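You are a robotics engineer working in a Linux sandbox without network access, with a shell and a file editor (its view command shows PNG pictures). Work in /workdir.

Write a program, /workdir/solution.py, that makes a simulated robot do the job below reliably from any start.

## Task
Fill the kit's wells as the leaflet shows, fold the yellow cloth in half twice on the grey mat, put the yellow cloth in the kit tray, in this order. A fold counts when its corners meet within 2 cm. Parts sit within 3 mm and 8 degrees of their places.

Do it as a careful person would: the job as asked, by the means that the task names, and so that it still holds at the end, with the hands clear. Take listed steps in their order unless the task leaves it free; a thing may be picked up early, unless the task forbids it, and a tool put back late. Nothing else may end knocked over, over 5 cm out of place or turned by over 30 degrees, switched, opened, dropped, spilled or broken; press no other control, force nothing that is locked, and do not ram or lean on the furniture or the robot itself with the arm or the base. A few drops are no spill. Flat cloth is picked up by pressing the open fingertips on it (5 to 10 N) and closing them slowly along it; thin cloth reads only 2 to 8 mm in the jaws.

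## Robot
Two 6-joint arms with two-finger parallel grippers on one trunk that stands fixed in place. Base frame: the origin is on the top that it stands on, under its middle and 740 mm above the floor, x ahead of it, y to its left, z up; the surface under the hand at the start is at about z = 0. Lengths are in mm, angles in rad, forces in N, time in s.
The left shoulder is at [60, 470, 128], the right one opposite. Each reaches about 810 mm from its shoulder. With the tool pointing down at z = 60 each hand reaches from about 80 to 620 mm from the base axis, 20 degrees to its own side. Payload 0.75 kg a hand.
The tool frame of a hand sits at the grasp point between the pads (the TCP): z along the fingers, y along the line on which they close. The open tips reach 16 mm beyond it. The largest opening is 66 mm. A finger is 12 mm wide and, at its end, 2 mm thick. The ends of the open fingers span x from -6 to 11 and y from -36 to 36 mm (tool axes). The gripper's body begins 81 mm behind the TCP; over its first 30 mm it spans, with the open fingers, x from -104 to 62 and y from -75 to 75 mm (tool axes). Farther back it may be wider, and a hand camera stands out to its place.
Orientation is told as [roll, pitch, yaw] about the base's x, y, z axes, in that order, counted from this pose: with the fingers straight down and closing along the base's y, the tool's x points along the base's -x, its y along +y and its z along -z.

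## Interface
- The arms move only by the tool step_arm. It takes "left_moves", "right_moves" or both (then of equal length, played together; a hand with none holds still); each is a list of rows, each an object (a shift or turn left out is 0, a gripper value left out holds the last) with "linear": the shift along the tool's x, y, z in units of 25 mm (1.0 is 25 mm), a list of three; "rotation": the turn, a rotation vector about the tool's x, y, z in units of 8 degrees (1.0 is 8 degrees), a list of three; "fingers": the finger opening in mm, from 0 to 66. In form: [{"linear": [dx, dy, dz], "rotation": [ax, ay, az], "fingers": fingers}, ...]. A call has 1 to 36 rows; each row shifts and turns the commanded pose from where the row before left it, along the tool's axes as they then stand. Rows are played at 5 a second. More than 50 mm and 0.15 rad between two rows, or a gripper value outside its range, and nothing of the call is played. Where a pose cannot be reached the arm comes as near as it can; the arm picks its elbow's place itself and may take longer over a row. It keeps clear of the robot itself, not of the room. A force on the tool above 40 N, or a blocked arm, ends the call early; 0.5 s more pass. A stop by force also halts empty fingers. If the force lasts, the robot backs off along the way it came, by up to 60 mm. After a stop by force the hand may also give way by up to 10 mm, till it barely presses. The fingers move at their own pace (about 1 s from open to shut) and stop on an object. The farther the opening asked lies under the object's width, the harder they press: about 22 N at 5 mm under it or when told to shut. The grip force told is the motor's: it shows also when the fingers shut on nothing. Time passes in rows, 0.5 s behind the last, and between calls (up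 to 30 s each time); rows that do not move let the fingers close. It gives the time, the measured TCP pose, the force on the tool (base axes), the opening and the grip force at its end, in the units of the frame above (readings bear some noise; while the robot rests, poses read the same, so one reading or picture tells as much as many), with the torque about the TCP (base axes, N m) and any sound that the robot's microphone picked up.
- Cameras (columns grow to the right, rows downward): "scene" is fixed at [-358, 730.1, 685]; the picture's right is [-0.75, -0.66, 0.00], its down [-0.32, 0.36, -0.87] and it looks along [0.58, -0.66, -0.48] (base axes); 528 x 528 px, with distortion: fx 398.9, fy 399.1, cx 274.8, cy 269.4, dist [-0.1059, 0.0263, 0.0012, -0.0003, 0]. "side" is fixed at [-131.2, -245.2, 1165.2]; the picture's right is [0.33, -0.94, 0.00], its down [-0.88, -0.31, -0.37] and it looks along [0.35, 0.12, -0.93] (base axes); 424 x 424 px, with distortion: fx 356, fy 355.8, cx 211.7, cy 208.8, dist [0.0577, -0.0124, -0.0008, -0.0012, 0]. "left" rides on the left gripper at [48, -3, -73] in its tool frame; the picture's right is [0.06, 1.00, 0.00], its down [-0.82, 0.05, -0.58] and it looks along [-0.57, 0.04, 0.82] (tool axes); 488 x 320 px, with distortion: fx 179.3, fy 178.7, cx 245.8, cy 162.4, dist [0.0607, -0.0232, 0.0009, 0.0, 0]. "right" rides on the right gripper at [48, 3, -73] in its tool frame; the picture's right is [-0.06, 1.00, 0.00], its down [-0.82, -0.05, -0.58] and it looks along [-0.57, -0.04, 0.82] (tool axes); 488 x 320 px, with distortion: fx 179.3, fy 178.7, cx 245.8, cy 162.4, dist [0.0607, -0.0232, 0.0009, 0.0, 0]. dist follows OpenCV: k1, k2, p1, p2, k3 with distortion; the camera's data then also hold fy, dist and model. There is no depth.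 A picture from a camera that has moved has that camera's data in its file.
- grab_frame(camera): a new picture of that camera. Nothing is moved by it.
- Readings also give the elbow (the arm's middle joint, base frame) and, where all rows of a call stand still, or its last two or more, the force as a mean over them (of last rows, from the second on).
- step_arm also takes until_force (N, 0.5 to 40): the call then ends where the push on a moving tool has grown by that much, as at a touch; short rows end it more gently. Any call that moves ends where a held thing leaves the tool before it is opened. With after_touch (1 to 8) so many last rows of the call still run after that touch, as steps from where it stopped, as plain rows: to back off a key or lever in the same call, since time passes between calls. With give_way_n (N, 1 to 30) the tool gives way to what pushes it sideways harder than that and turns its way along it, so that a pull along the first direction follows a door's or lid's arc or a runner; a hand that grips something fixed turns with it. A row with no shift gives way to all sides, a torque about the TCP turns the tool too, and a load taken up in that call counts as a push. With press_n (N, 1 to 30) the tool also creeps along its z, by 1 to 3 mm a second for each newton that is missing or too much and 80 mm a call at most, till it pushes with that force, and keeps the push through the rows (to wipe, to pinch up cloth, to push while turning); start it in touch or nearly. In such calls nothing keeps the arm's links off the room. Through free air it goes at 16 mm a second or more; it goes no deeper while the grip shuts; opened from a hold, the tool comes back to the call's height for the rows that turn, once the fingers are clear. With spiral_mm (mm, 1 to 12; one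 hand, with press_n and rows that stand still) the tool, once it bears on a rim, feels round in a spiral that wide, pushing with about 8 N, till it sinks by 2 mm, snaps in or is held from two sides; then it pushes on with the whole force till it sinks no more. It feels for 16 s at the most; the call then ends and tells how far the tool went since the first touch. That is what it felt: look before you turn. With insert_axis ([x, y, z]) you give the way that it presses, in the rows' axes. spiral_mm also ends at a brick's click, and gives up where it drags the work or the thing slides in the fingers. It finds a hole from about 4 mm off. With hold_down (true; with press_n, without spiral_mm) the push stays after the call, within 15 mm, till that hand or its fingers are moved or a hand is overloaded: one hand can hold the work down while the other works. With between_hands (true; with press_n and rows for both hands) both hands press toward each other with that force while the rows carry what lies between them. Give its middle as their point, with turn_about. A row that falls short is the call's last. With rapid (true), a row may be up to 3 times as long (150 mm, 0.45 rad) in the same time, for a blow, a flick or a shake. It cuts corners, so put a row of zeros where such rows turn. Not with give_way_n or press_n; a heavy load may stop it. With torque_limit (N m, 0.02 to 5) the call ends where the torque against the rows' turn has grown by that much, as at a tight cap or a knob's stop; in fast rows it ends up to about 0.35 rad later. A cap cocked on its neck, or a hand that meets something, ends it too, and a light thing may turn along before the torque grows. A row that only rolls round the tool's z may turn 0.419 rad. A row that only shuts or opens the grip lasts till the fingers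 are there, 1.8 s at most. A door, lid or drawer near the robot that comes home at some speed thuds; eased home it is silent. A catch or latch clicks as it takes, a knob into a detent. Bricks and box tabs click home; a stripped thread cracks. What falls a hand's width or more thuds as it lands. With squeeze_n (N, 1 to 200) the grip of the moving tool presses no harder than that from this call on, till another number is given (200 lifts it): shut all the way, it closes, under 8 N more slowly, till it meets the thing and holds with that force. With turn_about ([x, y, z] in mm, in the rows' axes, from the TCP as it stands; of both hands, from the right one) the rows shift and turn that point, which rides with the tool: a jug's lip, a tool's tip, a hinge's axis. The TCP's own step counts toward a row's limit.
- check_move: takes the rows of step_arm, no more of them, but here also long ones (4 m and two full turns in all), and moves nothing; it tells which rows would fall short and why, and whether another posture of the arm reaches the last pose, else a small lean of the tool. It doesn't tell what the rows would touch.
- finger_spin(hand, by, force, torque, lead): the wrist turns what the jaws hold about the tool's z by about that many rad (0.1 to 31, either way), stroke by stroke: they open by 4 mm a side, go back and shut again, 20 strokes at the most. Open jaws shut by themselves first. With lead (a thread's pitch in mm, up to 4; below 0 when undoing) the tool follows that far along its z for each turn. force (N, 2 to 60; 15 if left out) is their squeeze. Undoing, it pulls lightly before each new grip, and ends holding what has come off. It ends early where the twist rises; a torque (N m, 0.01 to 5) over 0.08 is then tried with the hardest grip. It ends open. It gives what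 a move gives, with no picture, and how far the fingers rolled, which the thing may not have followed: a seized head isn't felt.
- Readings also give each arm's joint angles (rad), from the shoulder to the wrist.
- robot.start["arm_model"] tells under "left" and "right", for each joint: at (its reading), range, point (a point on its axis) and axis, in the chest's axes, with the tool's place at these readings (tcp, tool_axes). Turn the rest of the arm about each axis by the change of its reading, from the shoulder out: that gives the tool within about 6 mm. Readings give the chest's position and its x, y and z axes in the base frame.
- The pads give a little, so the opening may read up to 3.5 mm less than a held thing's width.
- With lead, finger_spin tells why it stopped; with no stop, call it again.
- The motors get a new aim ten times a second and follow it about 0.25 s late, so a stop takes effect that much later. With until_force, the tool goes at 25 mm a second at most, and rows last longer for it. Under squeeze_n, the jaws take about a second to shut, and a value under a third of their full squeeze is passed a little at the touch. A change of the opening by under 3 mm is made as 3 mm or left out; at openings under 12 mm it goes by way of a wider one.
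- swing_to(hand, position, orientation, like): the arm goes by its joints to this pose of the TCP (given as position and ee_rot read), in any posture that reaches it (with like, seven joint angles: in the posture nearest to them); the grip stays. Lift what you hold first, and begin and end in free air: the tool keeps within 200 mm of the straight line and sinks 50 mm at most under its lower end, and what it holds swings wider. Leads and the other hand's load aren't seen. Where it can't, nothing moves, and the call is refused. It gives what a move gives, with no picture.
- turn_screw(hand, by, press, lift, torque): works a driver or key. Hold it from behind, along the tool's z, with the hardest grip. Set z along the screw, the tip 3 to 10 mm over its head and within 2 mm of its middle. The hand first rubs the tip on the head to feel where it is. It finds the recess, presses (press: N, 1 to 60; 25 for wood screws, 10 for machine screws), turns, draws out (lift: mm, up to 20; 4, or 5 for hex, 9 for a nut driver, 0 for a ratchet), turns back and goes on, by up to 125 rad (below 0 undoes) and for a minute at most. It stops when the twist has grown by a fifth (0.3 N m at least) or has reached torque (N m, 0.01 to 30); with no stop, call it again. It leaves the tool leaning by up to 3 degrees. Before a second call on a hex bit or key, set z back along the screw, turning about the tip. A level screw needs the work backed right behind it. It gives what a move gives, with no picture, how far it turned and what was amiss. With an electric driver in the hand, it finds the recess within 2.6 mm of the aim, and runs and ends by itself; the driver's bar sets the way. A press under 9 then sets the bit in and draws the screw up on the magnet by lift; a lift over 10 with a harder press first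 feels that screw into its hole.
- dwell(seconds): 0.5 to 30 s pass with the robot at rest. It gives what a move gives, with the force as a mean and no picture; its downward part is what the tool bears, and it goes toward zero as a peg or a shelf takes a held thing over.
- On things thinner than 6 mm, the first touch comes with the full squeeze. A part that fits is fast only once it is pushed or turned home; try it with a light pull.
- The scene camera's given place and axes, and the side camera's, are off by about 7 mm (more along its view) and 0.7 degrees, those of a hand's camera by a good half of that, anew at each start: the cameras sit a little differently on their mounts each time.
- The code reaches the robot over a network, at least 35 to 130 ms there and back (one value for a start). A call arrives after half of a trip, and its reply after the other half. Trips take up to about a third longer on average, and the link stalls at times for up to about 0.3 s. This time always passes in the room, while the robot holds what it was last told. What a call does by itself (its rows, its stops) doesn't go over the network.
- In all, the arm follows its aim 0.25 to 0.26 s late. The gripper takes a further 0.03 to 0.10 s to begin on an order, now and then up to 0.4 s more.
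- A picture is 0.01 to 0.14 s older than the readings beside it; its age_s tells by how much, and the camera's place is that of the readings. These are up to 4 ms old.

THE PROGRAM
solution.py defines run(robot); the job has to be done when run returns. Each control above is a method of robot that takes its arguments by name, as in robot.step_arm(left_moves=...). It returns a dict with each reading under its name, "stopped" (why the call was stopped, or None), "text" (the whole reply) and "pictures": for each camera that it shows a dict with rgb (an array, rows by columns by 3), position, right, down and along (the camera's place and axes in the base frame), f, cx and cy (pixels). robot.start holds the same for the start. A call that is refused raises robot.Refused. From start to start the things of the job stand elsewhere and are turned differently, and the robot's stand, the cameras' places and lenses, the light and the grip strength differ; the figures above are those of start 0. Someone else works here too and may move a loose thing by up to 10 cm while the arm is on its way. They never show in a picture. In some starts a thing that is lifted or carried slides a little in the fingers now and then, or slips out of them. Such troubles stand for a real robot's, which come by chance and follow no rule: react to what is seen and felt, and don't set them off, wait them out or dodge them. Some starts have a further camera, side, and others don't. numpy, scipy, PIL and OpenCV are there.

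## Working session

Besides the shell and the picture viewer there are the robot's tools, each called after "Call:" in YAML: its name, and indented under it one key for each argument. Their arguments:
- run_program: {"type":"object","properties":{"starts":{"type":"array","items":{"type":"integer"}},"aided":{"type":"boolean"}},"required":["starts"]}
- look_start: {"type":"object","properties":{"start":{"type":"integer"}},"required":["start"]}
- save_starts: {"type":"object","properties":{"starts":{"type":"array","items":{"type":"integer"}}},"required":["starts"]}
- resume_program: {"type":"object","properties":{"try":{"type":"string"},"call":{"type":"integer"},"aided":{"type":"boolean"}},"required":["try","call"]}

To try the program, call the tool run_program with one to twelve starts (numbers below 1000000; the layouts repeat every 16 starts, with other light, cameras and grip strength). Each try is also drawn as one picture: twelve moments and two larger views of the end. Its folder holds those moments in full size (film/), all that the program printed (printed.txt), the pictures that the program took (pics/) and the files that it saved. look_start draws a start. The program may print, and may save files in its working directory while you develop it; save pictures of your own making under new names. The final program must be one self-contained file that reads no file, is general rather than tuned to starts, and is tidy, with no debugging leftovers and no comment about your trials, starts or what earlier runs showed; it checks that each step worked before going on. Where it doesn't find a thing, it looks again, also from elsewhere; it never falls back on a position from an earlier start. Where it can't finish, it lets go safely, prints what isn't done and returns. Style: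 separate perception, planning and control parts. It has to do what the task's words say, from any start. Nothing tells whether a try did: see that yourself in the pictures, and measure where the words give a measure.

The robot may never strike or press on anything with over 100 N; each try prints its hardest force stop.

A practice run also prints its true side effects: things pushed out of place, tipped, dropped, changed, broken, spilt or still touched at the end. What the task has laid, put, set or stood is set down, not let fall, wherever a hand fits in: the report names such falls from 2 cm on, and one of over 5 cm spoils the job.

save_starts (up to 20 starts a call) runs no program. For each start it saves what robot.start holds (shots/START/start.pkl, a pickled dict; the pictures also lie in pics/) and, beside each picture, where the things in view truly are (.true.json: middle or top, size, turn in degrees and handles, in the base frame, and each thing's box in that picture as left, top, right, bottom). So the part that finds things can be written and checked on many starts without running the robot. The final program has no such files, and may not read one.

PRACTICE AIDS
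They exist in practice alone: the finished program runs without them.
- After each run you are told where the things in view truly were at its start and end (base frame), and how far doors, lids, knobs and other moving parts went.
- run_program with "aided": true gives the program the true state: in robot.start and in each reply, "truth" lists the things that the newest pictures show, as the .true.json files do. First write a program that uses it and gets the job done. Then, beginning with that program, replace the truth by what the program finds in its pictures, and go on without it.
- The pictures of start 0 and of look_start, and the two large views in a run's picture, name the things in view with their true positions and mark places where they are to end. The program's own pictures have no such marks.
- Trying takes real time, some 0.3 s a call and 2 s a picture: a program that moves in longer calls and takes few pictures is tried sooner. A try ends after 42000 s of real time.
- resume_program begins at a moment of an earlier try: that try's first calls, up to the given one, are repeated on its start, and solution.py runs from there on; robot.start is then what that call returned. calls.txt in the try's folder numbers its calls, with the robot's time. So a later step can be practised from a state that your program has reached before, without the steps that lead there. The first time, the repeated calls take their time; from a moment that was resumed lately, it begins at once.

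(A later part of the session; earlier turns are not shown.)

```bash
cd /workdir && cat src/80_job.py src/82_kit.py src/84_cloth.py
```

```text
# ======================================================================================
# The job: getting to know the table
# ======================================================================================

# Poses from which the hands look the table over, high above all on it: x, y, z, yaw and pitch in degrees.
SURVEY = [{"left": (270, 300, 300, -30, 10), "right": (230, -270, 300, 0, 15)},
          {"left": (340, 330, 240, 10, 20), "right": (330, -400, 250, -10, 20)},
          {"left": (290, 260, 190, -50, -10), "right": (330, -330, 200, 55, 10)},
          {"left": (240, 230, 260, -90, 5), "right": (230, -290, 165, 90, 5)},
          {"left": (250, 240, 170, -150, 10), "right": (250, -170, 165, 115, 15)},
          {"left": (290, 200, 190, -115, -15), "right": (270, -100, 230, 60, 10)},
          {"left": (280, 70, 170, -95, -10), "right": (230, -230, 165, 30, 15)},
          {"left": (170, 70, 200, -60, -5), "right": (190, -300, 190, -15, -15)}]


def look_over(driver, rise):
    """Takes both hands through the survey's poses, raised by rise; gives their views and sets their cameras' mounts by them."""
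    for name, arm in driver.arms.items():
        arm.errors = np.zeros_like(arm.errors)
        driver.synchronise(name)
    driver.move({name: Pose(at_height(hand.pose.p - 30 * X, max(hand.pose.p[2], 280)), hand.pose.R) for name, hand in driver.hands.items()},
                gaps=dict.fromkeys(driver.hands, FULL_GAP))
    views, mounts = [], {name: [] for name in driver.hands}
    for stop in SURVEY:
        driver.move({name: tool_pose(spot[:3] + rise * Z, spot[3] * DEG, spot[4] * DEG) for name, spot in stop.items()}, rest=1)
        for name in stop:
            views.append(driver.look(name))
            mounts[name].append(driver.hands[name].read.inverse() * views[-1].read_pose)
    for name, arm in driver.arms.items():
        arm.mount = Pose(np.mean([m.p for m in mounts[name]], 0), Rotation.from_matrix([m.R for m in mounts[name]]).mean().as_matrix())
    for view in views:
        arm = driver.arms[view.hand]
        view.joints = arm.read_joints(view.read_pose * arm.mount.inverse())
    return views


def survey(driver):
    """Finds the things on the table and calibrates the arms on them; gives the scene and a rough outline of the cloth."""
    for rise in (0, 25, 50):
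        views = look_over(driver, rise)
        scene = calibrate(driver.arms, views)
        if scene:
            found = {part: search_part(views, part, scene) for part in PARTS}
            LOG("parts", [pose and pose.p for pose in found.values()])
            scene.parts = {part: pose for part, pose in found.items() if pose}
            return scene, Outline(views, scene, scene.mat.p, 500, 4)
    raise Unfinished("the mat and the tray can't be made out")


# ======================================================================================
# The job: filling the wells
# ======================================================================================

class Kit(Worker):
    """Puts the parts into their wells with the right hand."""

    def __init__(self, driver, scene):
        super().__init__(driver, scene, "right")

    def fill(self):
        self.driver.move({"left": PARKS["left"]})
        for part in PARTS:
            if part not in self.scene.parts:
                self.find(part, [])
        for part in PARTS:
            self.put_in(part)
        self.travel(PARKS["right"], FULL_GAP)

    def put_in(self, part):
        for _ in range(7):
            grasp, seat = plan_transfer(self.hand.arm, self.scene, part)
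            hold = self.pick(part, grasp)
            if hold:
                origin, grasp = self.scene.parts[part], self.hand.goal
                try:
                    self.insert(part, hold, self.scene.tray.inverse() * seat)
                    self.scene.seated.append(part)
                    return
                except Hindered as reason:
                    LOG("HINDERED", part.name, reason, self.hand.gap)
                    if self.hand.holds:
                        self.put_back(part, grasp)
                        self.scene.parts[part] = origin
            self.find(part, [at_height(self.scene.parts.pop(part).p, 0)])
        raise Unfinished(f"the {part.name} doesn't go into its well")

    def find(self, part, likely):
        """Looks for a part at the likely spots, then all over the table."""
        self.load = np.zeros((0, 3))
        self.move(Pose(at_height(self.hand.goal.p, max(self.hand.goal.p[2], 140)), self.hand.goal.R), speed=120)
        views = []
        for spots in filter(len, (likely, SEARCH_SPOTS[:2], SEARCH_SPOTS[2:])):
            views += self.look_round(spots, FULL_GAP)
            pose = search_part(views, part, self.scene)
            LOG("again", part.name, pose and pose.p)
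            if pose:
                self.scene.parts[part] = pose
                return self.check_tray()
        raise Unfinished(f"the {part.name} isn't found standing anywhere")

    def check_tray(self):
        """Looks whether the tray is where it was, and else finds it anew."""
        self.travel(PARKS["right"], FULL_GAP)
        views, known = [self.driver.look("right")], self.scene.tray
        tray = fit_tray([without_parts(views[0], self.scene)], known)
        if tray and norm(tray.p - known.p) < 4:
            return
        self.driver.swing(self.scene, "left", PARKS["left"], FULL_GAP)
        for spots in ([known.p], SEARCH_SPOTS[:3], SEARCH_SPOTS[3:]):
            views += self.look_round(spots, FULL_GAP)
            guess = find_tray(views)
            tray = fit_tray(sorted(views, key=lambda view: norm(view.pose.p - guess.p))[:3], guess, spread=15)
            if tray:
                self.scene.set_tray(tray)
                return self.travel(PARKS["right"], FULL_GAP)
        raise Unfinished("the tray can't be found")

    def aim_at(self, part, grasp):
        """Looks at the part, and gives the grasp moved to where it stands; None if it is gone."""
        pose = fit_resting_part([self.driver.look("right")], part, self.scene.parts[part])
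        if pose is None:
            return None
        shift, self.scene.parts[part] = pose.p - self.scene.parts[part].p, pose
        LOG("aim", part.name, shift)
        return grasp.shifted(shift)

    def pick(self, part, grasp):
        """Grasps a standing part; gives its pose in the tool frame, or None."""
        self.travel(grasp.shifted((part.height - part.grip_height + 20) * Z), open_gap(part))
        grasp = self.aim_at(part, grasp)
        if grasp is None:
            return None
        self.driver.settle({"right": grasp.shifted((self.hand.goal.p[2] - grasp.p[2]) * Z)}, tolerance=2.5)
        if self.move(grasp, speed=70):
            return None
        grasp = self.aim_at(part, grasp)
        if grasp is None:
            return None
        self.driver.settle({"right": grasp}, tolerance=1.1)
        hold = self.hand.pose.inverse() * Pose(self.scene.parts[part].p, rotation(grasp.facing * Z))
        self.driver.grip({"right": 0})
        LOG("gripped", self.hand.gap, hold(part.grip_height * Z))
        if abs(self.hand.gap + 3 - 2 * part.radius_at(part.grip_height)) > 9:
            self.driver.grip({"right": open_gap(part)})
            return None
        return hold.shifted(-hold(part.grip_height * Z)[1] * Y)

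    def put_back(self, part, grasp):
        """Stands the held part where it was taken, feeling for the table since it may have slid in the fingers."""
        slide = (part.height - part.grip_height) * Z
        if norm((self.hand.goal.p - grasp.p)[:2]) > 25:
            self.load = np.r_[self.load, self.load - slide @ grasp.R]
            self.travel(grasp.shifted(slide), without=[part])
        for _ in range(2):
            self.move(grasp, speed=22, until_force=6)
        self.driver.grip({"right": open_gap(part)})

    def insert(self, part, hold, seat):
        """Carries the held part to its seat, given in the tray's frame, and lets go there."""
        scene, hand = self.scene, self.hand
        above = seat.shifted((FOAM_TOP + 13 - TRAY_FLOOR) * Z)
        lookout = above.shifted(-66 * X * (part.mark == "black"))
        self.load = hold(part.rings(np.linspace(0, part.height, 6)))
        route = lowest_route(hand.arm, scene, hand.goal.shifted(8 * Z), scene.tray * above * hold.inverse(),
                             np.r_[hand_points(hand.gap), self.load], 10, [part])
        stopped = self.move(route[0], speed=60) or self.move(route[1:] + [scene.tray * lookout * hold.inverse()], speed=130)
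        for _ in range(8):
            scene.parts[part] = hand.pose * hold
            if stopped not in (None, OUT_OF_REACH) or not hand.holds:
                raise Hindered("the part has slipped or met something")
            hold = self.line_up(part, hold, above)
            self.lower(scene.tray * seat * hold.inverse())
            foot = (scene.tray * seat).inverse()((hand.pose * hold).p)
            LOG("down", foot, hand.force, hand.gap)
            if foot[2] < 11:
                return self.release(part, scene.tray * seat)
            stopped = self.move([scene.tray * pose * hold.inverse() for pose in (above, lookout)], speed=40)
        raise Hindered("the part jams")

    def line_up(self, part, hold, above):
        """Measures the held part and the tray, and sets the part's foot over its well; gives how it is held."""
        view = self.driver.look("right")
        seen = fit_held_part(view, part, self.hand.pose, hold)
        if seen is None:
            raise Hindered("the part isn't seen in the fingers")
        LOG("held", seen.p - hold.p, rotation_vector(seen.R @ hold.R.T) / DEG, self.hand.gap)
        self.scene.parts[part] = self.hand.pose * seen
        tray = fit_tray([without_parts(view, self.scene)], self.scene.tray)
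        if tray is None:
            raise Hindered("the tray isn't where it was")
        self.scene.set_tray(tray)
        goal = tray * above * seen.inverse()
        if norm(goal.p - self.hand.pose.p) > 4:
            self.move(goal, speed=70)
        self.driver.settle({"right": goal}, seen.p, 1.2, 2)
        LOG("lined", self.hand.pose(seen.p) - goal(seen.p))
        return seen

    def lower(self, seated):
        """Lowers the held part into its well, in steps that are each aimed anew till it is at the rim."""
        rim = FOAM_TOP - TRAY_FLOOR
        for height in (rim + 8, rim + 4):
            self.hand.accept()
            self.move(seated.shifted(height * Z), speed=20)
        self.hand.accept()
        self.move([seated.shifted((rim + 1) * Z), seated.shifted(-6 * Z)], speed=22, until_force=5)

    def release(self, part, seat):
        """Lets go of a part in its well, and looks whether it stands there."""
        self.driver.grip({"right": release_gap(part)})
        self.load = np.zeros((0, 3))
        self.scene.parts[part] = seat
        self.move(self.hand.goal.shifted((part.height - part.grip_height + 22) * Z), speed=100)
        if not (is_seen_at([self.driver.look("right")], part, seat) or is_seen_at(self.look_round([at_height(seat.p, 0)], FULL_GAP), part, seat)):
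            raise Hindered("the part isn't seen in its well")


# ======================================================================================
# The job: the cloth
# ======================================================================================

class Cloth:
    """Opens and folds the cloth and lays it in the tray, judging from its outline after each move what has to come next."""

    FORM_AFTER = {"pull": SHEET, "spread away": SHEET, "spread near": SHEET, "first fold": STRIP, "peel": STRIP, "second fold": PACKET}
    MOST_MOVES = 60

    def __init__(self, driver, scene, outline):
        self.driver, self.scene, self.outline = driver, scene, outline
        self.grips, self.planner = Grips(driver, scene), ClothPlanner(driver.arms, scene)
        self.form, self.spoilt, self.made, self.left_at = SHEET, False, [], []
        self.moves_left = self.MOST_MOVES
        self.look(outline.centre)

    def fold_twice(self):
        self.work_till(lambda: self.form == PACKET and not self.spoilt)

    def stow(self):
        """Lays the packet in the tray, and tells whether its folds have held."""
        self.work_till(lambda: self.spoilt or self.outline.lies_in_bay(self.scene.tray))
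        return not self.spoilt

    def work_till(self, is_done):
        failures, shifted = 0, False
        while self.moves_left:
            self.moves_left -= 1
            moves = list(itertools.islice(self.planner.next_moves(self.outline, self.form, self.spoilt, self.made, self.left_at), failures + 1))
            if not moves:
                if self.spoilt or self.form == SHEET:
                    raise Unfinished("the hands can't get at the cloth")
                self.spoilt = True
                continue
            move, spot = moves[-1], self.outline.centre
            LOG("MOVE", move.kind, round(merit_of(move.sweeps)), {n: (s.poses[0](TIP), np.round(s.poses[0].R[:, 2] * 100), np.round(s.poses[-1].R[:, 2] * 100)) for n, s in move.sweeps.items()})
            try:
                self.grips.approach(move.sweeps)
                shifted = not shifted and any(self.outline.has_moved(self.driver.look(name)) for name in move.sweeps)
                if not shifted:
                    self.make(move)
                    failures, spot = 0, move.middle
            except Hindered as reason:
                LOG("HINDERED", reason)
                failures += 1
            self.look(spot)
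            self.spoilt = self.form != SHEET and (self.spoilt or not self.outline.has_form(self.form))
            if is_done():
                return
        raise Unfinished("the cloth doesn't come to lie as it should")

    def make(self, move):
        try:
            self.grips.drag(move) if move.is_drag else self.grips.lay(move)
        except Hindered:
            self.grips.give_up(move.sweeps)
            raise
        self.form = self.FORM_AFTER.get(move.kind, self.form)
        self.made = [move.kind] if self.spoilt else self.made + [move.kind]
        self.left_at = [move.sweeps[name].poses[-1](TIP) for name in sorted(move.sweeps)]

    def look(self, spot):
        """Finds the cloth's outline round a spot; looks on where it goes out of sight, and elsewhere if it isn't there."""
        views, elsewhere, unsure = [], list(SEARCH_SPOTS), 0
        while unsure < 3:
            name = "right" if spot[1] < -100 else "left"
            self.grips.park(OTHER[name])
            for pose in cloth_lookouts(self.driver.arms[name], spot, {SHEET: 150, STRIP: 90}.get(self.form, 70)):
                with contextlib.suppress(Hindered):
                    self.driver.swing(self.scene, name, pose, FULL_GAP)
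                views.append(self.driver.look(name))
            self.outline = Outline(views, self.scene, spot, 400, 2)
            if self.outline.area < 0.05 * CLOTH_SIDE ** 2:
                if not elsewhere:
                    raise Unfinished("the cloth can't be found")
                spot, views = elsewhere.pop(), []
            elif self.outline.sure.mean() > 0.97:
                break
            else:
                spot, unsure = self.outline.points[~self.outline.sure].mean(0), unsure + 1
        LOOKED(self, len(views))


# ======================================================================================
# The job as a whole
# ======================================================================================

def run(robot):
    driver, undone = Driver(robot), ["fill the wells", "fold the cloth twice", "put the folded cloth in the tray"]
    try:
        scene, outline = survey(driver)
        kit = Kit(driver, scene)
        kit.fill()
        undone.pop(0)
        cloth, stowed = Cloth(driver, scene, outline), False
        while not stowed:
            cloth.fold_twice()
            kit.check_tray()
            stowed = cloth.stow()
        print("Done: the wells are filled, and the cloth is folded twice and lies in the tray.")
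    except Exception as reason:
        LOG(__import__("traceback").format_exc())
        print(f"Not done: {', '.join(undone)}.  Reason: {reason}.")
        with contextlib.suppress(robot.Refused):
            driver.retire()
```

```bash
cd /workdir && cat dev/f2met.py dev/f2c.py dev/bench.py exps/043.py dev/job.py; cat dev/harness.py
```

```text
import re,glob,sys,ast,numpy as np
rows=[]
for f in sorted(sum((glob.glob(f'/workdir/runs/{r}_start*/log.txt') for r in sys.argv[1:]),[])):
    for l in open(f):
        m=re.search(r'RESULT second fold pairs (\[.*?\]) C (\[\[.*?\]\]) ([\d.]+) \| seen \d+ (\[.*\]) ([\d.]+) ([\d.]+)',l)
        if m:
            pairs,C,top,s,sk,st=[ast.literal_eval(x) for x in m.groups()]; C=np.array(C,float)
            ok=min(s)>134 and max(s)<164 and sk<4.5 and st<8.7
            D3=np.linalg.norm(C[:,None]-C,axis=2); D2=np.linalg.norm((C[:,None]-C)[...,:2],axis=2); adj=([0,1,2,3],[1,2,3,0])
            rows.append((f.split('/')[-2][9:],ok,D3.max(),D2.max(),D3[adj].max(),D2[adj].max(),np.linalg.norm(C-C.mean(0),axis=1).max(),max(s),sk,st,top))
A=np.array([r[2:7] for r in rows if r[1]]); print(len(rows),'accepted',len(A),'over 20 (3D all, 2D all, 3D adjacent, 2D adjacent, mean):',(A>20).sum(0),'median',np.median(A,0).round(1))
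for r in sorted(rows,key=lambda r:r[2]): print(r[0],'ok ' if r[1] else 'NOT',*[f'{x:5.1f}' for x in r[2:]])
import re,glob,sys,ast,numpy as np
rows=[]
for f in sorted(sum((glob.glob(f'/workdir/runs/{r}_start*/log.txt') for r in sys.argv[1:]),[])):
    last=None;gap=None
    for l in open(f):
        m=re.search(r'pinched l -?\d+N gap ([\d.]+) r -?\d+N gap ([\d.]+)|pinched r -?\d+N gap ([\d.]+) l -?\d+N gap ([\d.]+)',l)
        if m: g=m.groups(); gap=(g[0],g[1]) if g[0] else (g[3],g[2])
        m=re.search(r'RESULT (second fold|stow) pairs (\[.*?\]) C (\[\[.*?\]\]) ([\d.]+) \| seen \d+ (\[.*\]) ([\d.]+) ([\d.]+)',l)
        if m:
            kind=m.group(1); pairs,C,top,s,sk,st=[ast.literal_eval(x) for x in m.groups()[1:]]; C=np.array(C,float)
            if kind=='stow':
                if last: last.append(max(pairs)); last=None
                continue
            ok=min(s)>134 and max(s)<164 and sk<4.5 and st<8.7
            last=[max(pairs),f.split('/')[-2][9:],ok,C.astype(int).tolist(),gap,top,max(s),st]; rows.append(last)
for r in sorted(rows,key=lambda r:r[0]):
    if r[2]: print(*r[:2],*r[3:])
"""helpers for second-fold benches"""
from job import *
def near_parts_only():
    put0=P.Kit.put_in
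    def put_in(k,part):
        x,y,_=k.scene.parts[part].p
        if y>-175 and x<440: put0(k,part)
    P.Kit.put_in=put_in
def stack(r,tag):
    """the corners from the bottom up as they lay at the landing, in the place's frame"""
    C=PACKET_PLACES[0].inverse()(r.off(r.corners()))[r.order]
    r.say('STACK',tag,round(pdist(C).max(),1),np.round(C[[0,2,3]]-C[1],0).astype(int).tolist(),ints(C[1]),r.truth['yellow cloth']['top_z'])
def note_order(r):
    C=PACKET_PLACES[0].inverse()(r.off(r.corners())); r.order=np.lexsort((-C[:,2],C[:,0]<C[:,0].mean()))[[0,1,3,2]]
import sys; sys.path.insert(0,'/workdir/dev')
from bench import *
def before(r):
    near_parts_only()
    P.ARCH_INSETS=({"right":8,"left":18},{"right":21,"left":12})[START%2]
    r.say('VARIANT',P.ARCH_INSETS,P.PACKET_WAY[-1])
    carry0,pinch0=P.Grips.carry,P.Grips.pinch_in_turn
    def pinch(g,sw,f): note_order(r); pinch0(g,sw,f)
    def carry(g,sw,stops):
        if r.move.kind=='second fold' and stops.stop is None:
            carry0(g,sw,slice(stops.start,-1)); stack(r,'tilted'); carry0(g,sw,slice(-1,None)); stack(r,'landed')
        else: carry0(g,sw,stops)
    P.Grips.carry,P.Grips.pinch_in_turn=carry,pinch
def after(r,c,kind):
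    if kind!='second fold': return
    stack(r,'left'); way=PACKET_PLACES[0].R[:,0]; tips=c.outline.quad(way)
    back,front=(tips[0]+tips[3])/2,(tips[1]+tips[2])/2; way=unit(front-back); at=0
    for k,d in enumerate((40,-125,125,-125,125)):
        point=(front-(25,42)[START//2%2]*way if d>0 else back+25*way)+at*way
        m=next(iter(c.planner.drags('shift',point,d*way,point)),None)
        if m is None: r.say('no drag',d); continue
        c.grips.approach(m.sweeps) if k==0 or set(m.sweeps)!=used else r.d.move({n:s.poses[0].shifted(60*Z) for n,s in m.sweeps.items()})
        c.grips.drag(m); used=set(m.sweeps); at+=d; stack(r,f'drag {d} {min(used)}')
    c.look(c.outline.centre)
    raise TimeUp
run=job(430,after,before)
"""the whole job under the harness: logs the truth beside what the program sees"""
import os,re
from harness import *
from prog import *
START=int(re.search(r'start(\d+)',os.getcwd()).group(1)) if 'start' in os.getcwd() else 0
def ints(a): return np.round(a).astype(int).tolist()
class TimeUp(BaseException): pass
def apart(r):
    C=r.corners(); return np.sort(norm(C[:,None]-C)[np.triu_indices(4,1)])
def hooks(r,cap=1e9,after=None):
    """after(r,cloth) runs after each look"""
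    r.keep.update(looks=[],snaps=[]); survey0=P.survey; make0=P.Cloth.make; r.move=r.made=None
    def survey(d):
        scene,o=survey0(d); tc=r.truth['kit tray']['centre']; r.off=scene.tray*placed(tc[0],tc[1],0).inverse(); r.d=d
        r.keep.update(arms=d.arms,scene=scene,off=r.off); return scene,o
    def make(c,move): r.move=move; make0(c,move); r.made=move
    def which(c):
        dist=norm((r.off(r.corners())-c.tip)[:,:2]); return f'c{dist.argmin()}@{dist.min():.0f} m{c.merit:.2f}'
    def looked(c,n):
        idx=[i for i,x in enumerate(r.calls) if x['name']=='grab_frame'][-n]; C=r.off(r.corners()); t=r.truth['yellow cloth']; s,sk,st=c.outline.shape()
        m=r.made; r.made=None; kind=m.kind if m else 'none'; r.keep['looks'].append((kind,idx,len(r.calls)))
        seen=('| seen',round(c.outline.area/900),ints(s),round(sk/DEG,1),round(st,1),'ok' if c.outline.has_form(c.form) else 'not')
        if kind in ('first fold','second fold','smooth','stow'):
            end,way=(np.mean([s.poses[i](TIP) for s in m.sweeps.values()],0) for i in (-1,-2)); laid=placed(*end[:2],bearing(end-way))
            r.say('RESULT',kind,'pairs',ints(apart(r)),'C',ints(laid.inverse()(C)),t['top_z'],*seen)
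        else: r.say('LOOK',kind,n,ints(C),ints(apart(r)),t['lies_open'],t['top_z'],*seen)
        if after: after(r,c,kind)
        if r.time>cap and (c.form==0 or c.spoilt): raise TimeUp
    def snap(tag):
        m=r.move; sw=m.sweeps
        if not (tag in ('second fold pinch','clasp down','smooth pinch','stow pinch','smooth land') or (tag.endswith('pinch') and not m.force)): return
        n0=len(r.calls); [r.d.look(n) for n in (min(sw),'scene')]; r.keep['snaps'].append((tag,n0,len(r.calls))); C=r.off(r.corners())
        if m.kind=='second fold':
            a,b=(sw[n].poses[1 if tag.endswith(('tent','down','sunk','pinch')) else -1](TIP) for n in ('left','right')); f=line_across(a,b)[0]
        elif m.kind in ('smooth','stow'):
            p=r.d.hands['right'].pose; f=placed(*p(TIP)[:2],bearing(-sw['right'].side*p.R[:,1]))
        else: f=Pose()
        r.say(tag,ints(f.inverse()(C)),[ints(f.inverse()(r.d.hands[n].pose(TIP))) for n in sorted(sw)],[r.d.hands[n].gap for n in sorted(sw)],r.truth['yellow cloth']['top_z'])
    P.survey,P.Cloth.make,P.WHICH,P.LOOKED,P.SNAP=survey,make,which,looked,snap
def job(cap=1e9,after=None,before=None):
    def body(r):
        hooks(r,cap,after)
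        if before: before(r)
        P.print=lambda *a: (r.say('PRINT',*a),print(*a))
        try: P.run(r)
        except TimeUp: r.say('time up')
    return harnessed(body)
import sys,pickle,time,traceback,shutil
sys.path.insert(0,'/workdir/dev')
import numpy as np
import prog as P
np.set_printoptions(precision=1,suppress=True,linewidth=200)
class Proxy:
    """records every call; keeps the truth; say() writes to log.txt"""
    def __init__(s,robot):
        s._r=robot; s.start=robot.start; s.Refused=robot.Refused; s.calls=[]; s.truth={}; s.t0=time.time(); s.time=0; s.f=open('log.txt','w'); s.keep={}; s.n=0; s.dump=open('log.pkl','wb')
        s._note('start',{},robot.start); shutil.copy('/workdir/dev/prog.py','prog_used.py')
    def _note(s,name,kw,r):
        for t in r.get('truth',[]) or []:
            if 'centre' in t and not(t['name']=='leaflet' and t['centre'][1]>500): s.truth[t['name']]=t
        s.time=r.get('time',s.time); s.last=r
        pickle.dump(dict(name=name,kw=kw,reply=dict(r),truth=dict(s.truth),time=s.time),s.dump); s.calls.append(dict(name=name))
    def __getattr__(s,name):
        if name.startswith('_'): raise AttributeError(name)
        def call(**kw):
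            r=getattr(s._r,name)(**kw); s.n+=1; s._note(name,kw,r)
            if r.get('stopped') and 'until_force' not in kw: s.say('STOP',r['stopped'][:150])
            return r
        return call
    def say(s,*a): print(f'[{s.n} {s.time:.0f}s]',*a,file=s.f,flush=True)
    def corners(s): return np.array(s.truth['yellow cloth']['own_corners'])
    def save(s): pickle.dump(dict(keep=s.keep),s.dump); s.dump.flush(); s.say('real',round(time.time()-s.t0))
def harnessed(body):
    def run(robot):
        r=Proxy(robot); P.LOG=r.say; P.ROBOT=r
        try: body(r)
        except BaseException: r.say(traceback.format_exc()); print(traceback.format_exc().splitlines()[-1][:80])
        finally: r.save()
    return run
```

```bash
cd /workdir && cat src/45_find_cloth.py
```

```text
# ======================================================================================
# Perception: the cloth
# ======================================================================================

# The forms that the cloth takes in turn, and for each the least and the greatest lengths of its sides, its greatest skew in
# degrees and the greatest stray of its outline.
SHEET, STRIP, PACKET = range(3)
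FORMS = {SHEET: (286, 312, 4, 10.5), STRIP: ([138, 138, 280, 280], [156, 156, 312, 312], 5, 14), PACKET: (134, 164, 4.5, 8.7)}


@dataclass(eq=False)
class Corner:
    """A corner of the cloth's outline: its tip, the way into it, how much it looks like one of the cloth's own, and its place on the outline."""
    tip: np.ndarray
    inward: np.ndarray
    merit: float
    place: int


class Outline:
    """The outline of the cloth within a square round a spot, each place as the views from most nearly above show it."""

    def __init__(self, views, scene, spot, half, cell, height=1.5):
        self.origin, count = at_height(spot, height) - [half, half, 0], int(2 * half / cell)
        axis = (np.arange(count) + 0.5) * cell - 0.5
        points = self.origin + np.stack(np.meshgrid(axis, axis, [0]), -1)[:, :, 0]
        values, weights = [], []
        for view in views:
            pixels, sight = view.project(points).astype(np.float32), points - view.pose.p
            values.append(cv2.remap(view.yellowness, pixels, None, cv2.INTER_LINEAR))
            weights.append(view.lookup(view.hidden, pixels)[1] * (300 * sight[..., 2] / norm(sight) ** 2) ** 16)
        best = np.max(weights, 0)
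        value = np.average(values, 0, np.array(weights) + 1e-30)
        value[(best == 0) | (abs(scene.leaflet.inverse()(points)) < LEAFLET_HALF + 9 * Z).all(-1)] = 0
        size = (int(count * cell),) * 2
        self.unseen = cv2.copyMakeBorder(cv2.resize(np.uint8(best == 0), size)[1:-1, 1:-1], 1, 1, 1, 1, cv2.BORDER_CONSTANT, value=1)
        sheen = (value > 0.18) & (abs(scene.mat.inverse()(points)) < MAT_HALF + [-8, -8, 99]).all(-1)
        value = np.maximum(value, 0.6 * cv2.erode(np.uint8(sheen), np.ones((3, 3)), iterations=int(4 / cell)))
        mask = np.uint8(cv2.resize(value.astype(np.float32), size, interpolation=cv2.INTER_CUBIC) > 0.45)
        contours = cv2.findContours(mask, cv2.RETR_EXTERNAL, cv2.CHAIN_APPROX_NONE)[0]
        contour = max(contours, key=cv2.contourArea, default=np.zeros((1, 1, 2), np.int32))
        self.area = cv2.contourArea(contour)
        self.mask = cv2.drawContours(np.zeros_like(mask), [contour], 0, 1, -1)
        self.centre = self.origin * [1, 1, 0] + np.r_[np.argwhere(self.mask).mean(0)[::-1], 0]
        self.points = self.origin * [1, 1, 0] + self.evened(contour[::-1, 0])
        self.sure = self.at(cv2.dilate(self.unseen, np.ones((7, 7))), self.points) == 0

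    @staticmethod
    def evened(contour):
        """Points 1 mm apart on a closed line of cells."""
        line = gaussian_filter1d(contour.astype(float), 1, axis=0, mode="wrap")
        line = np.r_[line, line[:1]]
        run = np.r_[0, np.cumsum(norm(np.diff(line, axis=0)))]
        steps = np.arange(0, max(run[-1], 1))
        return np.c_[np.interp(steps, run, line[:, 0]), np.interp(steps, run, line[:, 1]), 0 * steps]

    def at(self, image, points):
        cells = np.clip(np.rint(points - self.origin).astype(int), 0, len(image) - 1)
        return image[cells[..., 1], cells[..., 0]]

    def along(self, place, steps):
        return self.points[(place + np.asarray(steps)) % len(self.points)]

    def corners(self):
        """The outline's outward corners, anticlockwise: the sharp ones, and those whose tip is tucked in."""
        places, found = np.arange(len(self.points)), []
        for step, corner_at in ((12, self.sharp_corner), (40, self.blunt_corner)):
            ahead, behind = (unit(self.along(places, sign * step) - self.points) for sign in (1, -1))
            opening = np.arctan2(np.cross(ahead, behind)[:, 2], (ahead * behind).sum(1)) % (2 * np.pi)
            sharpest = (opening == minimum_filter1d(opening, 7 + 2 * step, mode="wrap")) & (opening < 150 * DEG)
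            found += map(corner_at, np.flatnonzero(sharpest & minimum_filter1d(self.sure, 31, mode="wrap")))
        kept = []
        for corner in sorted(found, key=lambda corner: -corner.merit):
            if all(norm(self.points[corner.place] - self.points[other.place]) > 28 for other in kept):
                kept.append(corner)
        return sorted(kept, key=lambda corner: corner.place)

    def outer_corners(self):
        """Four different corners that lie far out along the diagonals, anticlockwise from the near right one; the cloth's own go first."""
        ways = heading((np.arange(4) - 1.5) * np.pi / 2)
        corners = self.corners() + [self.sharp_corner(place) for place in (self.points @ ways.T).argmax(0)]
        tips = np.array([corner.tip for corner in corners])
        merits = tips @ ways.T + [[50 * corner.merit] for corner in corners]
        fours = itertools.product(*np.argsort(-merits, 0)[:5].T)
        return [corners[index] for index in max(fours, key=lambda four: merits[four, range(4)].sum() - 1e3 * (pdist(tips[list(four)]) < 30).sum())]

    def arms_at(self, place, first, last):
        """The outline's two stretches on either side of a place: their middles and ways, the angle between them and how crooked they are."""
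        arms = np.array([self.along(place, sign * np.arange(first, last)) for sign in (1, -1)])
        half = (last - first) // 2
        middles, ways = arms.mean(1), unit(arms[:, half:].mean(1) - arms[:, :half].mean(1))
        angle = np.arctan2(np.cross(*ways)[2], ways[0] @ ways[1]) % (2 * np.pi)
        return middles, ways, angle, abs(np.cross(arms - middles[:, None], ways[:, None])[..., 2]).mean()

    def sharp_corner(self, place):
        middles, ways, angle, crooked = self.arms_at(place, 4, 27)
        blunt = abs(np.cross(self.points[place] - middles, ways)[:, 2]).mean()
        merit = np.exp(-((angle - 88 * DEG) / (30 * DEG)) ** 2 - (crooked / 0.8) ** 2 - (blunt / 3.5) ** 2)
        return Corner(self.points[place], unit(ways.sum(0)), merit, place)

    def blunt_corner(self, place):
        middles, ways, angle, crooked = self.arms_at(place, 30, 90)
        if abs(angle - 88 * DEG) > 45 * DEG:
            return self.sharp_corner(place)
        tip = middles[0] + ways[0] * np.cross(middles[1] - middles[0], ways[1])[2] / np.sin(angle)
        merit = 0.6 * np.exp(-((angle - 85 * DEG) / (30 * DEG)) ** 2 - (crooked / 2) ** 2 - (norm(self.points - tip).min() / 25) ** 2)
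        return Corner(tip, unit(ways.sum(0)), merit, place) if merit > 0.1 else self.sharp_corner(place)

    def edge(self, first, second):
        """The outline from one corner on to another."""
        return np.r_[[first.tip], self.along(first.place, np.arange(30, (second.place - first.place) % len(self.points) - 29)), [second.tip]]

    def foothold(self, tip, inner, gap):
        """The place nearest to a corner at which both fingertips, open by gap along inner, stand on the cloth; None if there is none."""
        axes = np.array([inner, np.cross(Z, inner)])
        steps = grid(np.arange(10, 75, 1.5), np.arange(-54, 55, 1.5))
        feet = np.r_[[(-gap / 2 - 7, 0)], grid([-gap / 2, gap / 2], [-13, 13])] @ axes
        steps = steps[self.at(self.mask, tip + steps[:, None] @ axes + feet).all(1)]
        return tip + steps[(abs(steps) @ [2.5, 1]).argmin()] @ axes if len(steps) else None

    def side_line(self, start, end):
        """The straight line, in homogeneous form, that fits the outline between two of its corners."""
        x, y, _ = placed(*start[:2], bearing(end - start)).inverse()(self.points).T
        near = self.points[(abs(y) < 25) & (x > 15) & (x < norm(end - start) - 15)]
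        along_x, along_y, x, y = cv2.fitLine(np.float32(np.r_[near, [start, end]][:, :2]), cv2.DIST_HUBER, 0, 0.01, 0.001).ravel().astype(float)
        return np.cross([x, y, 1], [along_x, along_y, 0])

    def quad(self, way):
        """The points in which the lines of the four sides meet, anticlockwise, the first side running most nearly in this way."""
        turn = cv2.minAreaRect(self.points[:, :2].astype(np.float32))[2] * DEG
        tips = self.points[(self.points @ heading(turn + (np.arange(4) + 0.5) * np.pi / 2).T).argmax(0)]
        lines = np.array([self.side_line(*ends) for ends in zip(tips, np.roll(tips, -1, 0))])
        meets = np.cross(np.roll(lines, 1, 0), lines)
        tips = np.nan_to_num(meets / (meets[:, 2:] + 1e-9)) * [1, 1, 0]
        return np.roll(tips, -(unit(np.roll(tips, -1, 0) - tips) @ way).argmax(), 0)

    def long_way(self, toward):
        """The way in which the quad's longer sides run, the one of the two that leads more toward another."""
        tips = self.quad(X)
        along = unit(max(tips[[1, 2]].sum(0) - tips[[0, 3]].sum(0), tips[[2, 3]].sum(0) - tips[[0, 1]].sum(0), key=norm))
        return along * np.sign(along @ toward)

    def shape(self):
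        """The lengths of the quad's sides from the shortest up, how far its corners are from square, and how far the outline strays from it."""
        tips = self.quad(X)
        sides = np.roll(tips, -1, 0) - tips
        beyond = np.cross(self.points[:, None] - tips, unit(sides))[..., 2]
        return np.sort(norm(sides)), np.arcsin(abs((unit(sides) * np.roll(unit(sides), 1, 0)).sum(1)).max()), abs(beyond.max(1)).max()

    def has_form(self, form, slack=0.0):
        """Whether the outline is that of the cloth lying in this form, to within some slack."""
        sides, skew, stray = self.shape()
        least, most, most_skew, most_stray = FORMS[form]
        return (sides > np.subtract(least, slack)).all() and (sides < most).all() and skew < (most_skew + slack / 4) * DEG and stray < most_stray + slack

    def lies_in_bay(self, tray):
        x, y, _ = tray.inverse()(self.points).T
        return -TRAY_RIM[0] < x.min() and x.max() < FOAM_FRONT + 8 and abs(y).max() < TRAY_RIM[1]

    def has_moved(self, view):
        """Whether a view shows bare table well inside the outline."""
        inside = np.argwhere(cv2.erode(self.mask, np.ones((21, 21)))[::4, ::4])[:, ::-1] * 4
        values, seen = view.lookup(view.yellowness, view.project(self.origin + np.c_[inside, np.zeros(len(inside))]))
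        LOG("bare", seen.sum(), (values[seen] < 0.12).sum())
        return (values[seen] < 0.12).sum() > 25 + 0.03 * seen.sum()
```

```bash
cd /workdir && python3 dev/f2c.py 039 040 041 042; grep -h STACK runs/043_start*/log.txt | grep -E "left" ; grep -h VARIANT runs/043_start*/log.txt | cut -c1-80
```

```text
7 184 [[-111, -96, 6], [-107, -93, 1], [-111, -93, 2], [-111, -94, 4]] ('4.7', '4.2') 14.0 153 1.6 21
7 186 [[-111, -91, 6], [-111, -87, 1], [-113, -90, 2], [-111, -91, 4]] ('6.0', '4.8') 13.0 153 3.1 5
8 154 [[-107, -92, 7], [-107, -90, 1], [-113, -90, 2], [-114, -88, 5]] ('5.2', '4.6') 19.0 153 3.4
10 166 [[-105, -94, 1], [-112, -91, 4], [-114, -94, 7], [-105, -92, 7]] ('4.6', '4.8') 23.0 155 4.4 36
10 168 [[-108, -89, 10], [-107, -91, 1], [-112, -89, 1], [-111, -91, 6]] ('5.7', '5.4') 13.0 153 2.0
10 175 [[-112, -88, 10], [-108, -85, 1], [-111, -86, 2], [-114, -87, 9]] ('6.2', '4.8') 13.0 152 1.6 9
11 159 [[-110, -90, 10], [-106, -86, 1], [-111, -88, 2], [-113, -88, 8]] ('5.1', '4.4') 13.0 152 2.3 9
12 167 [[-119, -87, 12], [-112, -83, 4], [-121, -83, 8], [-122, -84, 10]] ('5.9', '6.2') 19.0 155 2.8 9
13 160 [[-92, -93, 1], [-103, -91, 1], [-105, -95, 2], [-102, -99, 4]] ('4.8', '2.9') 17.0 154 4.1 9
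13 179 [[-115, -88, 6], [-105, -86, 1], [-118, -88, 2], [-118, -84, 5]] ('5.5', '3.1') 16.0 155 3.7 9
14 148 [[-107, -91, 7], [-96, -91, 1], [-106, -91, 1], [-109, -91, 6]] ('4.3', '3.2') 19.0 153 2.4 9
14 160 [[-106, -92, 1], [-112, -87, 4], [-119, -90, 6], [-113, -90, 8]] ('4.8', '2.9') 16.0 155 2.5
14 162 [[-110, -96, 6], [-102, -89, 1], [-114, -90, 1], [-115, -93, 3]] ('4.9', '3.2') 17.0 153 2.6 8
14 168 [[-104, -104, 5], [-91, -103, 1], [-102, -106, 2], [-104, -104, 4]] ('6.2', '4.9') 18.0 151 3.1 8
15 155 [[-109, -95, 6], [-100, -96, 1], [-110, -96, 1], [-114, -93, 4]] ('4.8', '3.0') 16.0 154 2.9
15 174 [[-112, -91, 13], [-104, -95, 1], [-114, -93, 2], [-114, -92, 4]] ('6.0', '3.1') 17.0 152 3.4 15
16 146 [[-90, -100, 6], [-82, -96, 1], [-93, -96, 1], [-97, -102, 3]] ('3.6', '3.2') 18.0 153 3.0 7
16 151 [[-106, -85, 1], [-120, -76, 3], [-119, -80, 5], [-114, -86, 6]] ('4.8', '5.2') 24.0 156 4.7
16 151 [[-96, -106, 1], [-104, -104, 6], [-110, -101, 6], [-108, -100, 8]] ('4.4', '5.2') 20.0 158 7.0
16 155 [[-106, -99, 5], [-105, -94, 1], [-115, -93, 2], [-120, -91, 3]] ('4.8', '5.2') 21.0 160 6.5
16 157 [[-94, -101, 1], [-106, -99, 4], [-109, -101, 6], [-103, -98, 9]] ('3.9', '4.5') 18.0 154 3.5
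16 161 [[-104, -98, 5], [-91, -94, 1], [-100, -93, 1], [-107, -98, 1]] ('4.8', '4.0') 27.0 152 3.2
16 165 [[-106, -92, 6], [-91, -93, 1], [-102, -90, 1], [-107, -93, 4]] ('4.2', '3.1') 20.0 152 2.3 10
16 170 [[-105, -96, 6], [-94, -100, 1], [-105, -98, 1], [-109, -97, 3]] ('4.2', '3.1') 20.0 153 3.9
16 173 [[-103, -103, 6], [-92, -105, 1], [-108, -101, 1], [-108, -105, 4]] ('4.6', '4.0') 17.0 152 2.8 30
16 174 [[-111, -94, 7], [-100, -87, 1], [-110, -88, 1], [-115, -90, 6]] ('4.2', '2.9') 20.0 153 2.1 9
16 181 [[-112, -95, 5], [-99, -91, 1], [-111, -94, 1], [-115, -90, 3]] ('4.1', '3.2') 17.0 153 3.2 12
16 183 [[-112, -91, 9], [-100, -93, 1], [-115, -91, 2], [-114, -90, 8]] ('5.0', '4.3') 18.0 153 4.0 10
17 140 [[-86, -100, 1], [-95, -96, 4], [-102, -94, 4], [-99, -94, 6]] ('4.2', '3.1') 18.0 155 4.9 30
17 143 [[-95, -99, 13], [-87, -97, 1], [-99, -95, 3], [-101, -95, 10]] ('4.7', '3.0') 18.0 154 3.5 13
17 159 [[-109, -84, 8], [-98, -87, 1], [-111, -86, 1], [-114, -84, 4]] ('4.4', '3.0') 18.0 155 3.0 10
17 162 [[-100, -103, 8], [-91, -108, 1], [-105, -105, 2], [-108, -104, 4]] ('4.8', '3.6') 21.0 152 3.9
17 164 [[-103, -98, 8], [-108, -85, 1], [-115, -87, 2], [-115, -88, 6]] ('4.3', '4.6') 26.0 158 8.6
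18 144 [[-117, -90, 8], [-103, -86, 1], [-116, -88, 1], [-120, -90, 7]] ('4.8', '4.5') 19.0 151 3.9 9
18 170 [[-104, -96, 5], [-90, -99, 1], [-105, -98, 1], [-108, -95, 2]] ('3.6', '2.9') 22.0 153 2.9 9
19 141 [[-114, -89, 6], [-119, -86, 1], [-131, -82, 1], [-132, -81, 4]] ('4.4', '3.0') 27.0 163 8.6 41
19 147 [[-102, -93, 1], [-119, -86, 2], [-120, -93, 5], [-113, -92, 6]] ('3.9', '3.9') 20.0 156 3.7 12
19 167 [[-108, -92, 11], [-93, -96, 1], [-108, -92, 1], [-108, -96, 11]] ('4.6', '5.1') 19.0 152 3.4
19 176 [[-110, -93, 10], [-93, -94, 1], [-105, -95, 3], [-110, -92, 8]] ('4.5', '3.0') 19.0 152 2.9 12
20 150 [[-100, -96, 1], [-109, -92, 5], [-119, -89, 6], [-116, -90, 7]] ('4.6', '4.9') 18.0 157 6.6 14
20 156 [[-107, -94, 5], [-92, -92, 1], [-106, -94, 1], [-112, -90, 2]] ('4.9', '3.1') 18.0 152 3.3 46
20 158 [[-114, -86, 9], [-100, -92, 1], [-117, -87, 2], [-117, -84, 8]] ('4.6', '3.6') 17.0 156 5.1
20 177 [[-113, -82, 10], [-97, -91, 1], [-107, -88, 2], [-115, -84, 2]] ('4.8', '3.7') 20.0 155 5.9 13
21 182 [[-98, -98, 1], [-106, -96, 8], [-116, -91, 7], [-112, -89, 9]] ('4.8', '4.4') 19.0 158 7.3 15
22 185 [[-106, -92, 7], [-91, -77, 1], [-106, -86, 1], [-105, -91, 6]] ('5.3', '3.1') 23.0 151 3.0 12
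24 163 [[-92, -106, 9], [-94, -83, 1], [-100, -92, 2], [-102, -98, 7]] ('4.7', '3.1') 29.0 154 6.3
24 180 [[-113, -87, 13], [-94, -94, 1], [-107, -89, 1], [-111, -88, 1]] ('4.7', '3.4') 22.0 155 7.0 12
32 169 [[-90, -92, 1], [-87, -69, 9], [-110, -88, 16], [-108, -89, 22]] ('5.1', '5.5') 22.0 151 3.8
41 142 [[-63, -101, 1], [-102, -99, 3], [-104, -106, 6], [-90, -110, 6]] ('4.4', '3.1') 26.0 159 6.9 31
[222 345s] STACK left 12.3 [[7, -3, -3], [-3, 1, 1], [-1, -2, 3]] [-107, -78, 4] 20.0
[229 355s] STACK drag 40 left 11.2 [[7, -2, -3], [-3, 1, 0], [0, -1, 3]] [-73, -72, 4] 19.0
[236 366s] STACK drag -125 left 11.6 [[7, -4, -3], [-3, 1, 0], [-1, -3, 3]] [-192, -81, 4] 18.0
[243 377s] STACK drag 125 left 10.7 [[7, -3, -3], [-2, 1, 0], [0, -3, 3]] [-74, -66, 4] 18.0
[250 388s] STACK drag -125 left 12.4 [[8, -4, -3], [-3, 2, 0], [0, -3, 3]] [-196, -76, 4] 18.0
[257 399s] STACK drag 125 left 12.0 [[7, -3, -2], [-3, 1, 1], [0, -3, 4]] [-75, -61, 3] 19.0
[274 440s] STACK left 18.8 [[15, -3, 0], [-1, -2, 2], [17, -7, 4]] [-111, -89, 1] 27.0
[281 450s] STACK drag 40 left 18.7 [[14, -4, 0], [0, -1, 2], [17, -6, 5]] [-74, -79, 1] 27.0
[288 462s] STACK drag -125 left 18.7 [[14, -4, 0], [0, -1, 2], [17, -6, 5]] [-192, -99, 1] 27.0
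[295 473s] STACK drag 125 left 18.7 [[14, -4, 0], [0, -1, 2], [17, -6, 5]] [-74, -73, 1] 27.0
[302 484s] STACK drag -125 left 20.0 [[16, -4, 0], [0, -1, 2], [19, -6, 5]] [-193, -91, 1] 27.0
[309 496s] STACK drag 125 left 20.0 [[15, -3, 0], [0, -1, 2], [19, -6, 5]] [-73, -67, 1] 27.0
[255 411s] STACK left 13.8 [[10, -3, -1], [-4, 0, 2], [2, 0, 4]] [-98, -95, 2] 16.0
[262 421s] STACK drag 40 left 12.4 [[10, -3, -1], [-2, 0, 2], [3, 1, 5]] [-63, -86, 2] 15.0
[269 432s] STACK drag -125 left 13.2 [[10, -3, -1], [-3, 0, 2], [3, 1, 5]] [-187, -103, 2] 15.0
[276 443s] STACK drag 125 left 13.2 [[9, -3, -1], [-4, 0, 2], [2, 0, 5]] [-66, -78, 2] 14.0
[283 454s] STACK drag -125 left 13.2 [[9, -3, -1], [-4, 0, 2], [1, 0, 5]] [-187, -97, 2] 15.0
[290 465s] STACK drag 125 left 12.4 [[10, -3, -1], [-2, 0, 2], [4, 0, 5]] [-68, -74, 2] 14.0
[196 322s] STACK left 25.5 [[16, -1, -5], [19, -17, 0], [1, -8, 3]] [-110, -92, 6] 25.0
[203 333s] STACK drag 40 left 25.3 [[14, -2, -6], [18, -17, 0], [0, -7, 3]] [-76, -80, 7] 25.0
[210 344s] STACK drag -125 left 26.3 [[14, -2, -6], [19, -18, 0], [1, -8, 3]] [-197, -99, 7] 25.0
[217 354s] STACK drag 125 left 25.7 [[15, -1, -6], [20, -16, 0], [2, -7, 3]] [-77, -79, 7] 25.0
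[224 365s] STACK drag -125 left 25.3 [[15, -1, -6], [18, -17, 0], [1, -7, 3]] [-198, -96, 7] 25.0
[231 376s] STACK drag 125 left 25.5 [[13, -1, -6], [19, -17, 0], [0, -7, 3]] [-78, -74, 7] 25.0
[239 396s] STACK left 16.4 [[9, 0, -3], [12, -11, 2], [-1, -5, 2]] [-128, -76, 4] 20.0
[246 407s] STACK drag 40 left 16.6 [[9, 0, -3], [13, -10, 2], [-1, -5, 2]] [-91, -69, 4] 20.0
[253 419s] STACK drag -125 left 16.4 [[9, 0, -3], [12, -11, 2], [-2, -5, 2]] [-211, -73, 4] 19.0
[260 430s] STACK drag 125 left 16.4 [[9, 0, -3], [12, -11, 2], [-1, -6, 2]] [-93, -62, 4] 20.0
[267 442s] STACK drag -125 left 17.4 [[9, 0, -3], [13, -11, 2], [-1, -5, 2]] [-212, -63, 4] 19.0
[274 454s] STACK drag 125 left 17.1 [[9, 1, -3], [15, -9, 1], [-1, -6, 2]] [-85, -69, 4] 21.0
[207 361s] STACK left 21.5 [[12, -6, -3], [-3, -2, 2], [18, -7, 5]] [-105, -93, 4] 28.0
[214 372s] STACK drag 40 left 22.1 [[12, -6, -3], [-4, -2, 2], [18, -5, 5]] [-67, -87, 4] 28.0
[221 383s] STACK drag -125 left 20.9 [[12, -6, -3], [-4, -2, 2], [16, -5, 6]] [-189, -103, 4] 27.0
[228 394s] STACK drag 125 left 20.0 [[11, -5, -4], [-4, -2, 2], [16, -4, 5]] [-63, -89, 5] 28.0
[235 406s] STACK drag -125 left 20.0 [[13, -5, -4], [-3, -2, 2], [16, -5, 5]] [-185, -104, 5] 27.0
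[242 417s] STACK drag 125 left 20.7 [[12, -4, -4], [-4, -2, 2], [17, -4, 5]] [-59, -90, 5] 27.0
[237 382s] STACK left 119.3 [[42, -86, 0], [-15, -7, 9], [58, -102, 0]] [-162, 15, 1] 32.0
[244 393s] STACK drag 40 left 133.0 [[65, -95, 0], [6, -19, 0], [79, -107, 2]] [-149, 22, 1] 30.0
[251 405s] STACK drag -125 left 140.1 [[62, -99, 0], [4, -21, 0], [81, -115, 0]] [-266, 40, 1] 27.0
[258 416s] STACK drag 125 left 133.1 [[64, -96, 0], [6, -19, 0], [77, -108, 2]] [-149, 30, 1] 27.0
[265 428s] STACK drag -125 left 141.2 [[60, -100, 0], [4, -20, 0], [79, -117, 0]] [-265, 49, 1] 25.0
[272 440s] STACK drag 125 left 134.1 [[62, -97, 0], [5, -20, 0], [77, -110, 2]] [-150, 36, 1] 26.0
[209 337s] STACK left 14.6 [[7, -6, -6], [7, -2, 0], [-2, 2, 2]] [-112, -92, 7] 21.0
[216 348s] STACK drag 40 left 14.5 [[6, -6, -6], [7, -2, 1], [-2, 2, 2]] [-78, -80, 7] 24.0
[223 358s] STACK drag -125 left 15.4 [[6, -6, -6], [6, -3, 0], [-3, 3, 2]] [-197, -99, 7] 21.0
[230 369s] STACK drag 125 left 14.6 [[7, -6, -6], [8, -2, 0], [-2, 2, 2]] [-80, -74, 7] 23.0
[237 380s] STACK drag -125 left 14.0 [[6, -6, -6], [7, -4, -1], [-3, 2, 1]] [-200, -93, 7] 20.0
[244 392s] STACK drag 125 left 14.0 [[7, -6, -6], [7, -3, -1], [-2, 2, 1]] [-81, -69, 7] 22.0
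[188 297s] STACK left 132.5 [[-1, -82, -2], [-54, 26, -1], [11, -89, 0]] [-126, 11, 3] 30.0
[195 308s] STACK drag 40 left 133.5 [[38, -87, 0], [-24, 17, 8], [51, -94, 2]] [-130, 10, 1] 33.0
[202 319s] STACK drag -125 left 133.6 [[39, -87, 0], [-22, 21, 0], [49, -92, 2]] [-246, 26, 1] 32.0
[209 330s] STACK drag 125 left 132.1 [[43, -83, 0], [-25, 17, 3], [53, -89, 2]] [-127, 4, 1] 34.0
[216 342s] STACK drag -125 left 132.2 [[43, -83, 0], [-23, 20, 0], [52, -89, 1]] [-244, 20, 1] 32.0
[223 353s] STACK drag 125 left 131.3 [[53, -78, 0], [-26, 15, 4], [61, -83, 1]] [-125, -8, 1] 34.0
[255 422s] STACK left 15.6 [[15, -3, 0], [0, -4, 4], [6, -4, 5]] [-105, -88, 1] 19.0
[262 433s] STACK drag 40 left 15.6 [[15, -3, 0], [1, -3, 4], [7, -4, 5]] [-69, -82, 1] 19.0
[269 444s] STACK drag -125 left 15.6 [[15, -3, 0], [1, -3, 4], [7, -4, 5]] [-185, -98, 1] 17.0
[276 455s] STACK drag 125 left 16.3 [[16, -3, 0], [2, -3, 4], [8, -4, 5]] [-67, -77, 1] 19.0
[283 466s] STACK drag -125 left 15.6 [[15, -3, 0], [2, -4, 4], [7, -4, 5]] [-185, -92, 1] 18.0
[290 477s] STACK drag 125 left 17.0 [[17, -4, 0], [2, -4, 4], [8, -4, 5]] [-65, -70, 1] 20.0
[224 363s] STACK left 18.1 [[16, -4, -2], [7, -3, 4], [-2, -3, 2]] [-110, -87, 3] 22.0
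[231 373s] STACK drag 40 left 18.1 [[16, -4, -2], [7, -3, 4], [-2, -3, 2]] [-74, -80, 3] 23.0
[238 384s] STACK drag -125 left 18.1 [[16, -4, -2], [7, -3, 4], [-2, -3, 2]] [-193, -92, 3] 22.0
[245 395s] STACK drag 125 left 18.2 [[17, -2, -2], [8, -2, 4], [-1, -2, 2]] [-66, -87, 3] 22.0
[252 406s] STACK drag -125 left 18.2 [[17, -2, -2], [8, -2, 4], [-1, -2, 2]] [-186, -101, 3] 21.0
[259 416s] STACK drag 125 left 18.2 [[17, -2, -2], [8, -2, 4], [-1, -2, 2]] [-65, -85, 3] 22.0
[0 0s] VARIANT {'right': 21, 'left': 12} (0, 9, 0, 0)
[0 0s] VARIANT {'right': 8, 'left': 18} (0, 9, 0, 0)
[0 0s] VARIANT {'right': 21, 'left': 12} (0, 9, 0, 0)
[0 0s] VARIANT {'right': 8, 'left': 18} (0, 9, 0, 0)
[0 0s] VARIANT {'right': 21, 'left': 12} (0, 9, 0, 0)
[0 0s] VARIANT {'right': 8, 'left': 18} (0, 9, 0, 0)
[0 0s] VARIANT {'right': 21, 'left': 12} (0, 9, 0, 0)
[0 0s] VARIANT {'right': 8, 'left': 18} (0, 9, 0, 0)
[0 0s] VARIANT {'right': 21, 'left': 12} (0, 9, 0, 0)
[0 0s] VARIANT {'right': 8, 'left': 18} (0, 9, 0, 0)
[0 0s] VARIANT {'right': 21, 'left': 12} (0, 9, 0, 0)
[0 0s] VARIANT {'right': 8, 'left': 18} (0, 9, 0, 0)
```

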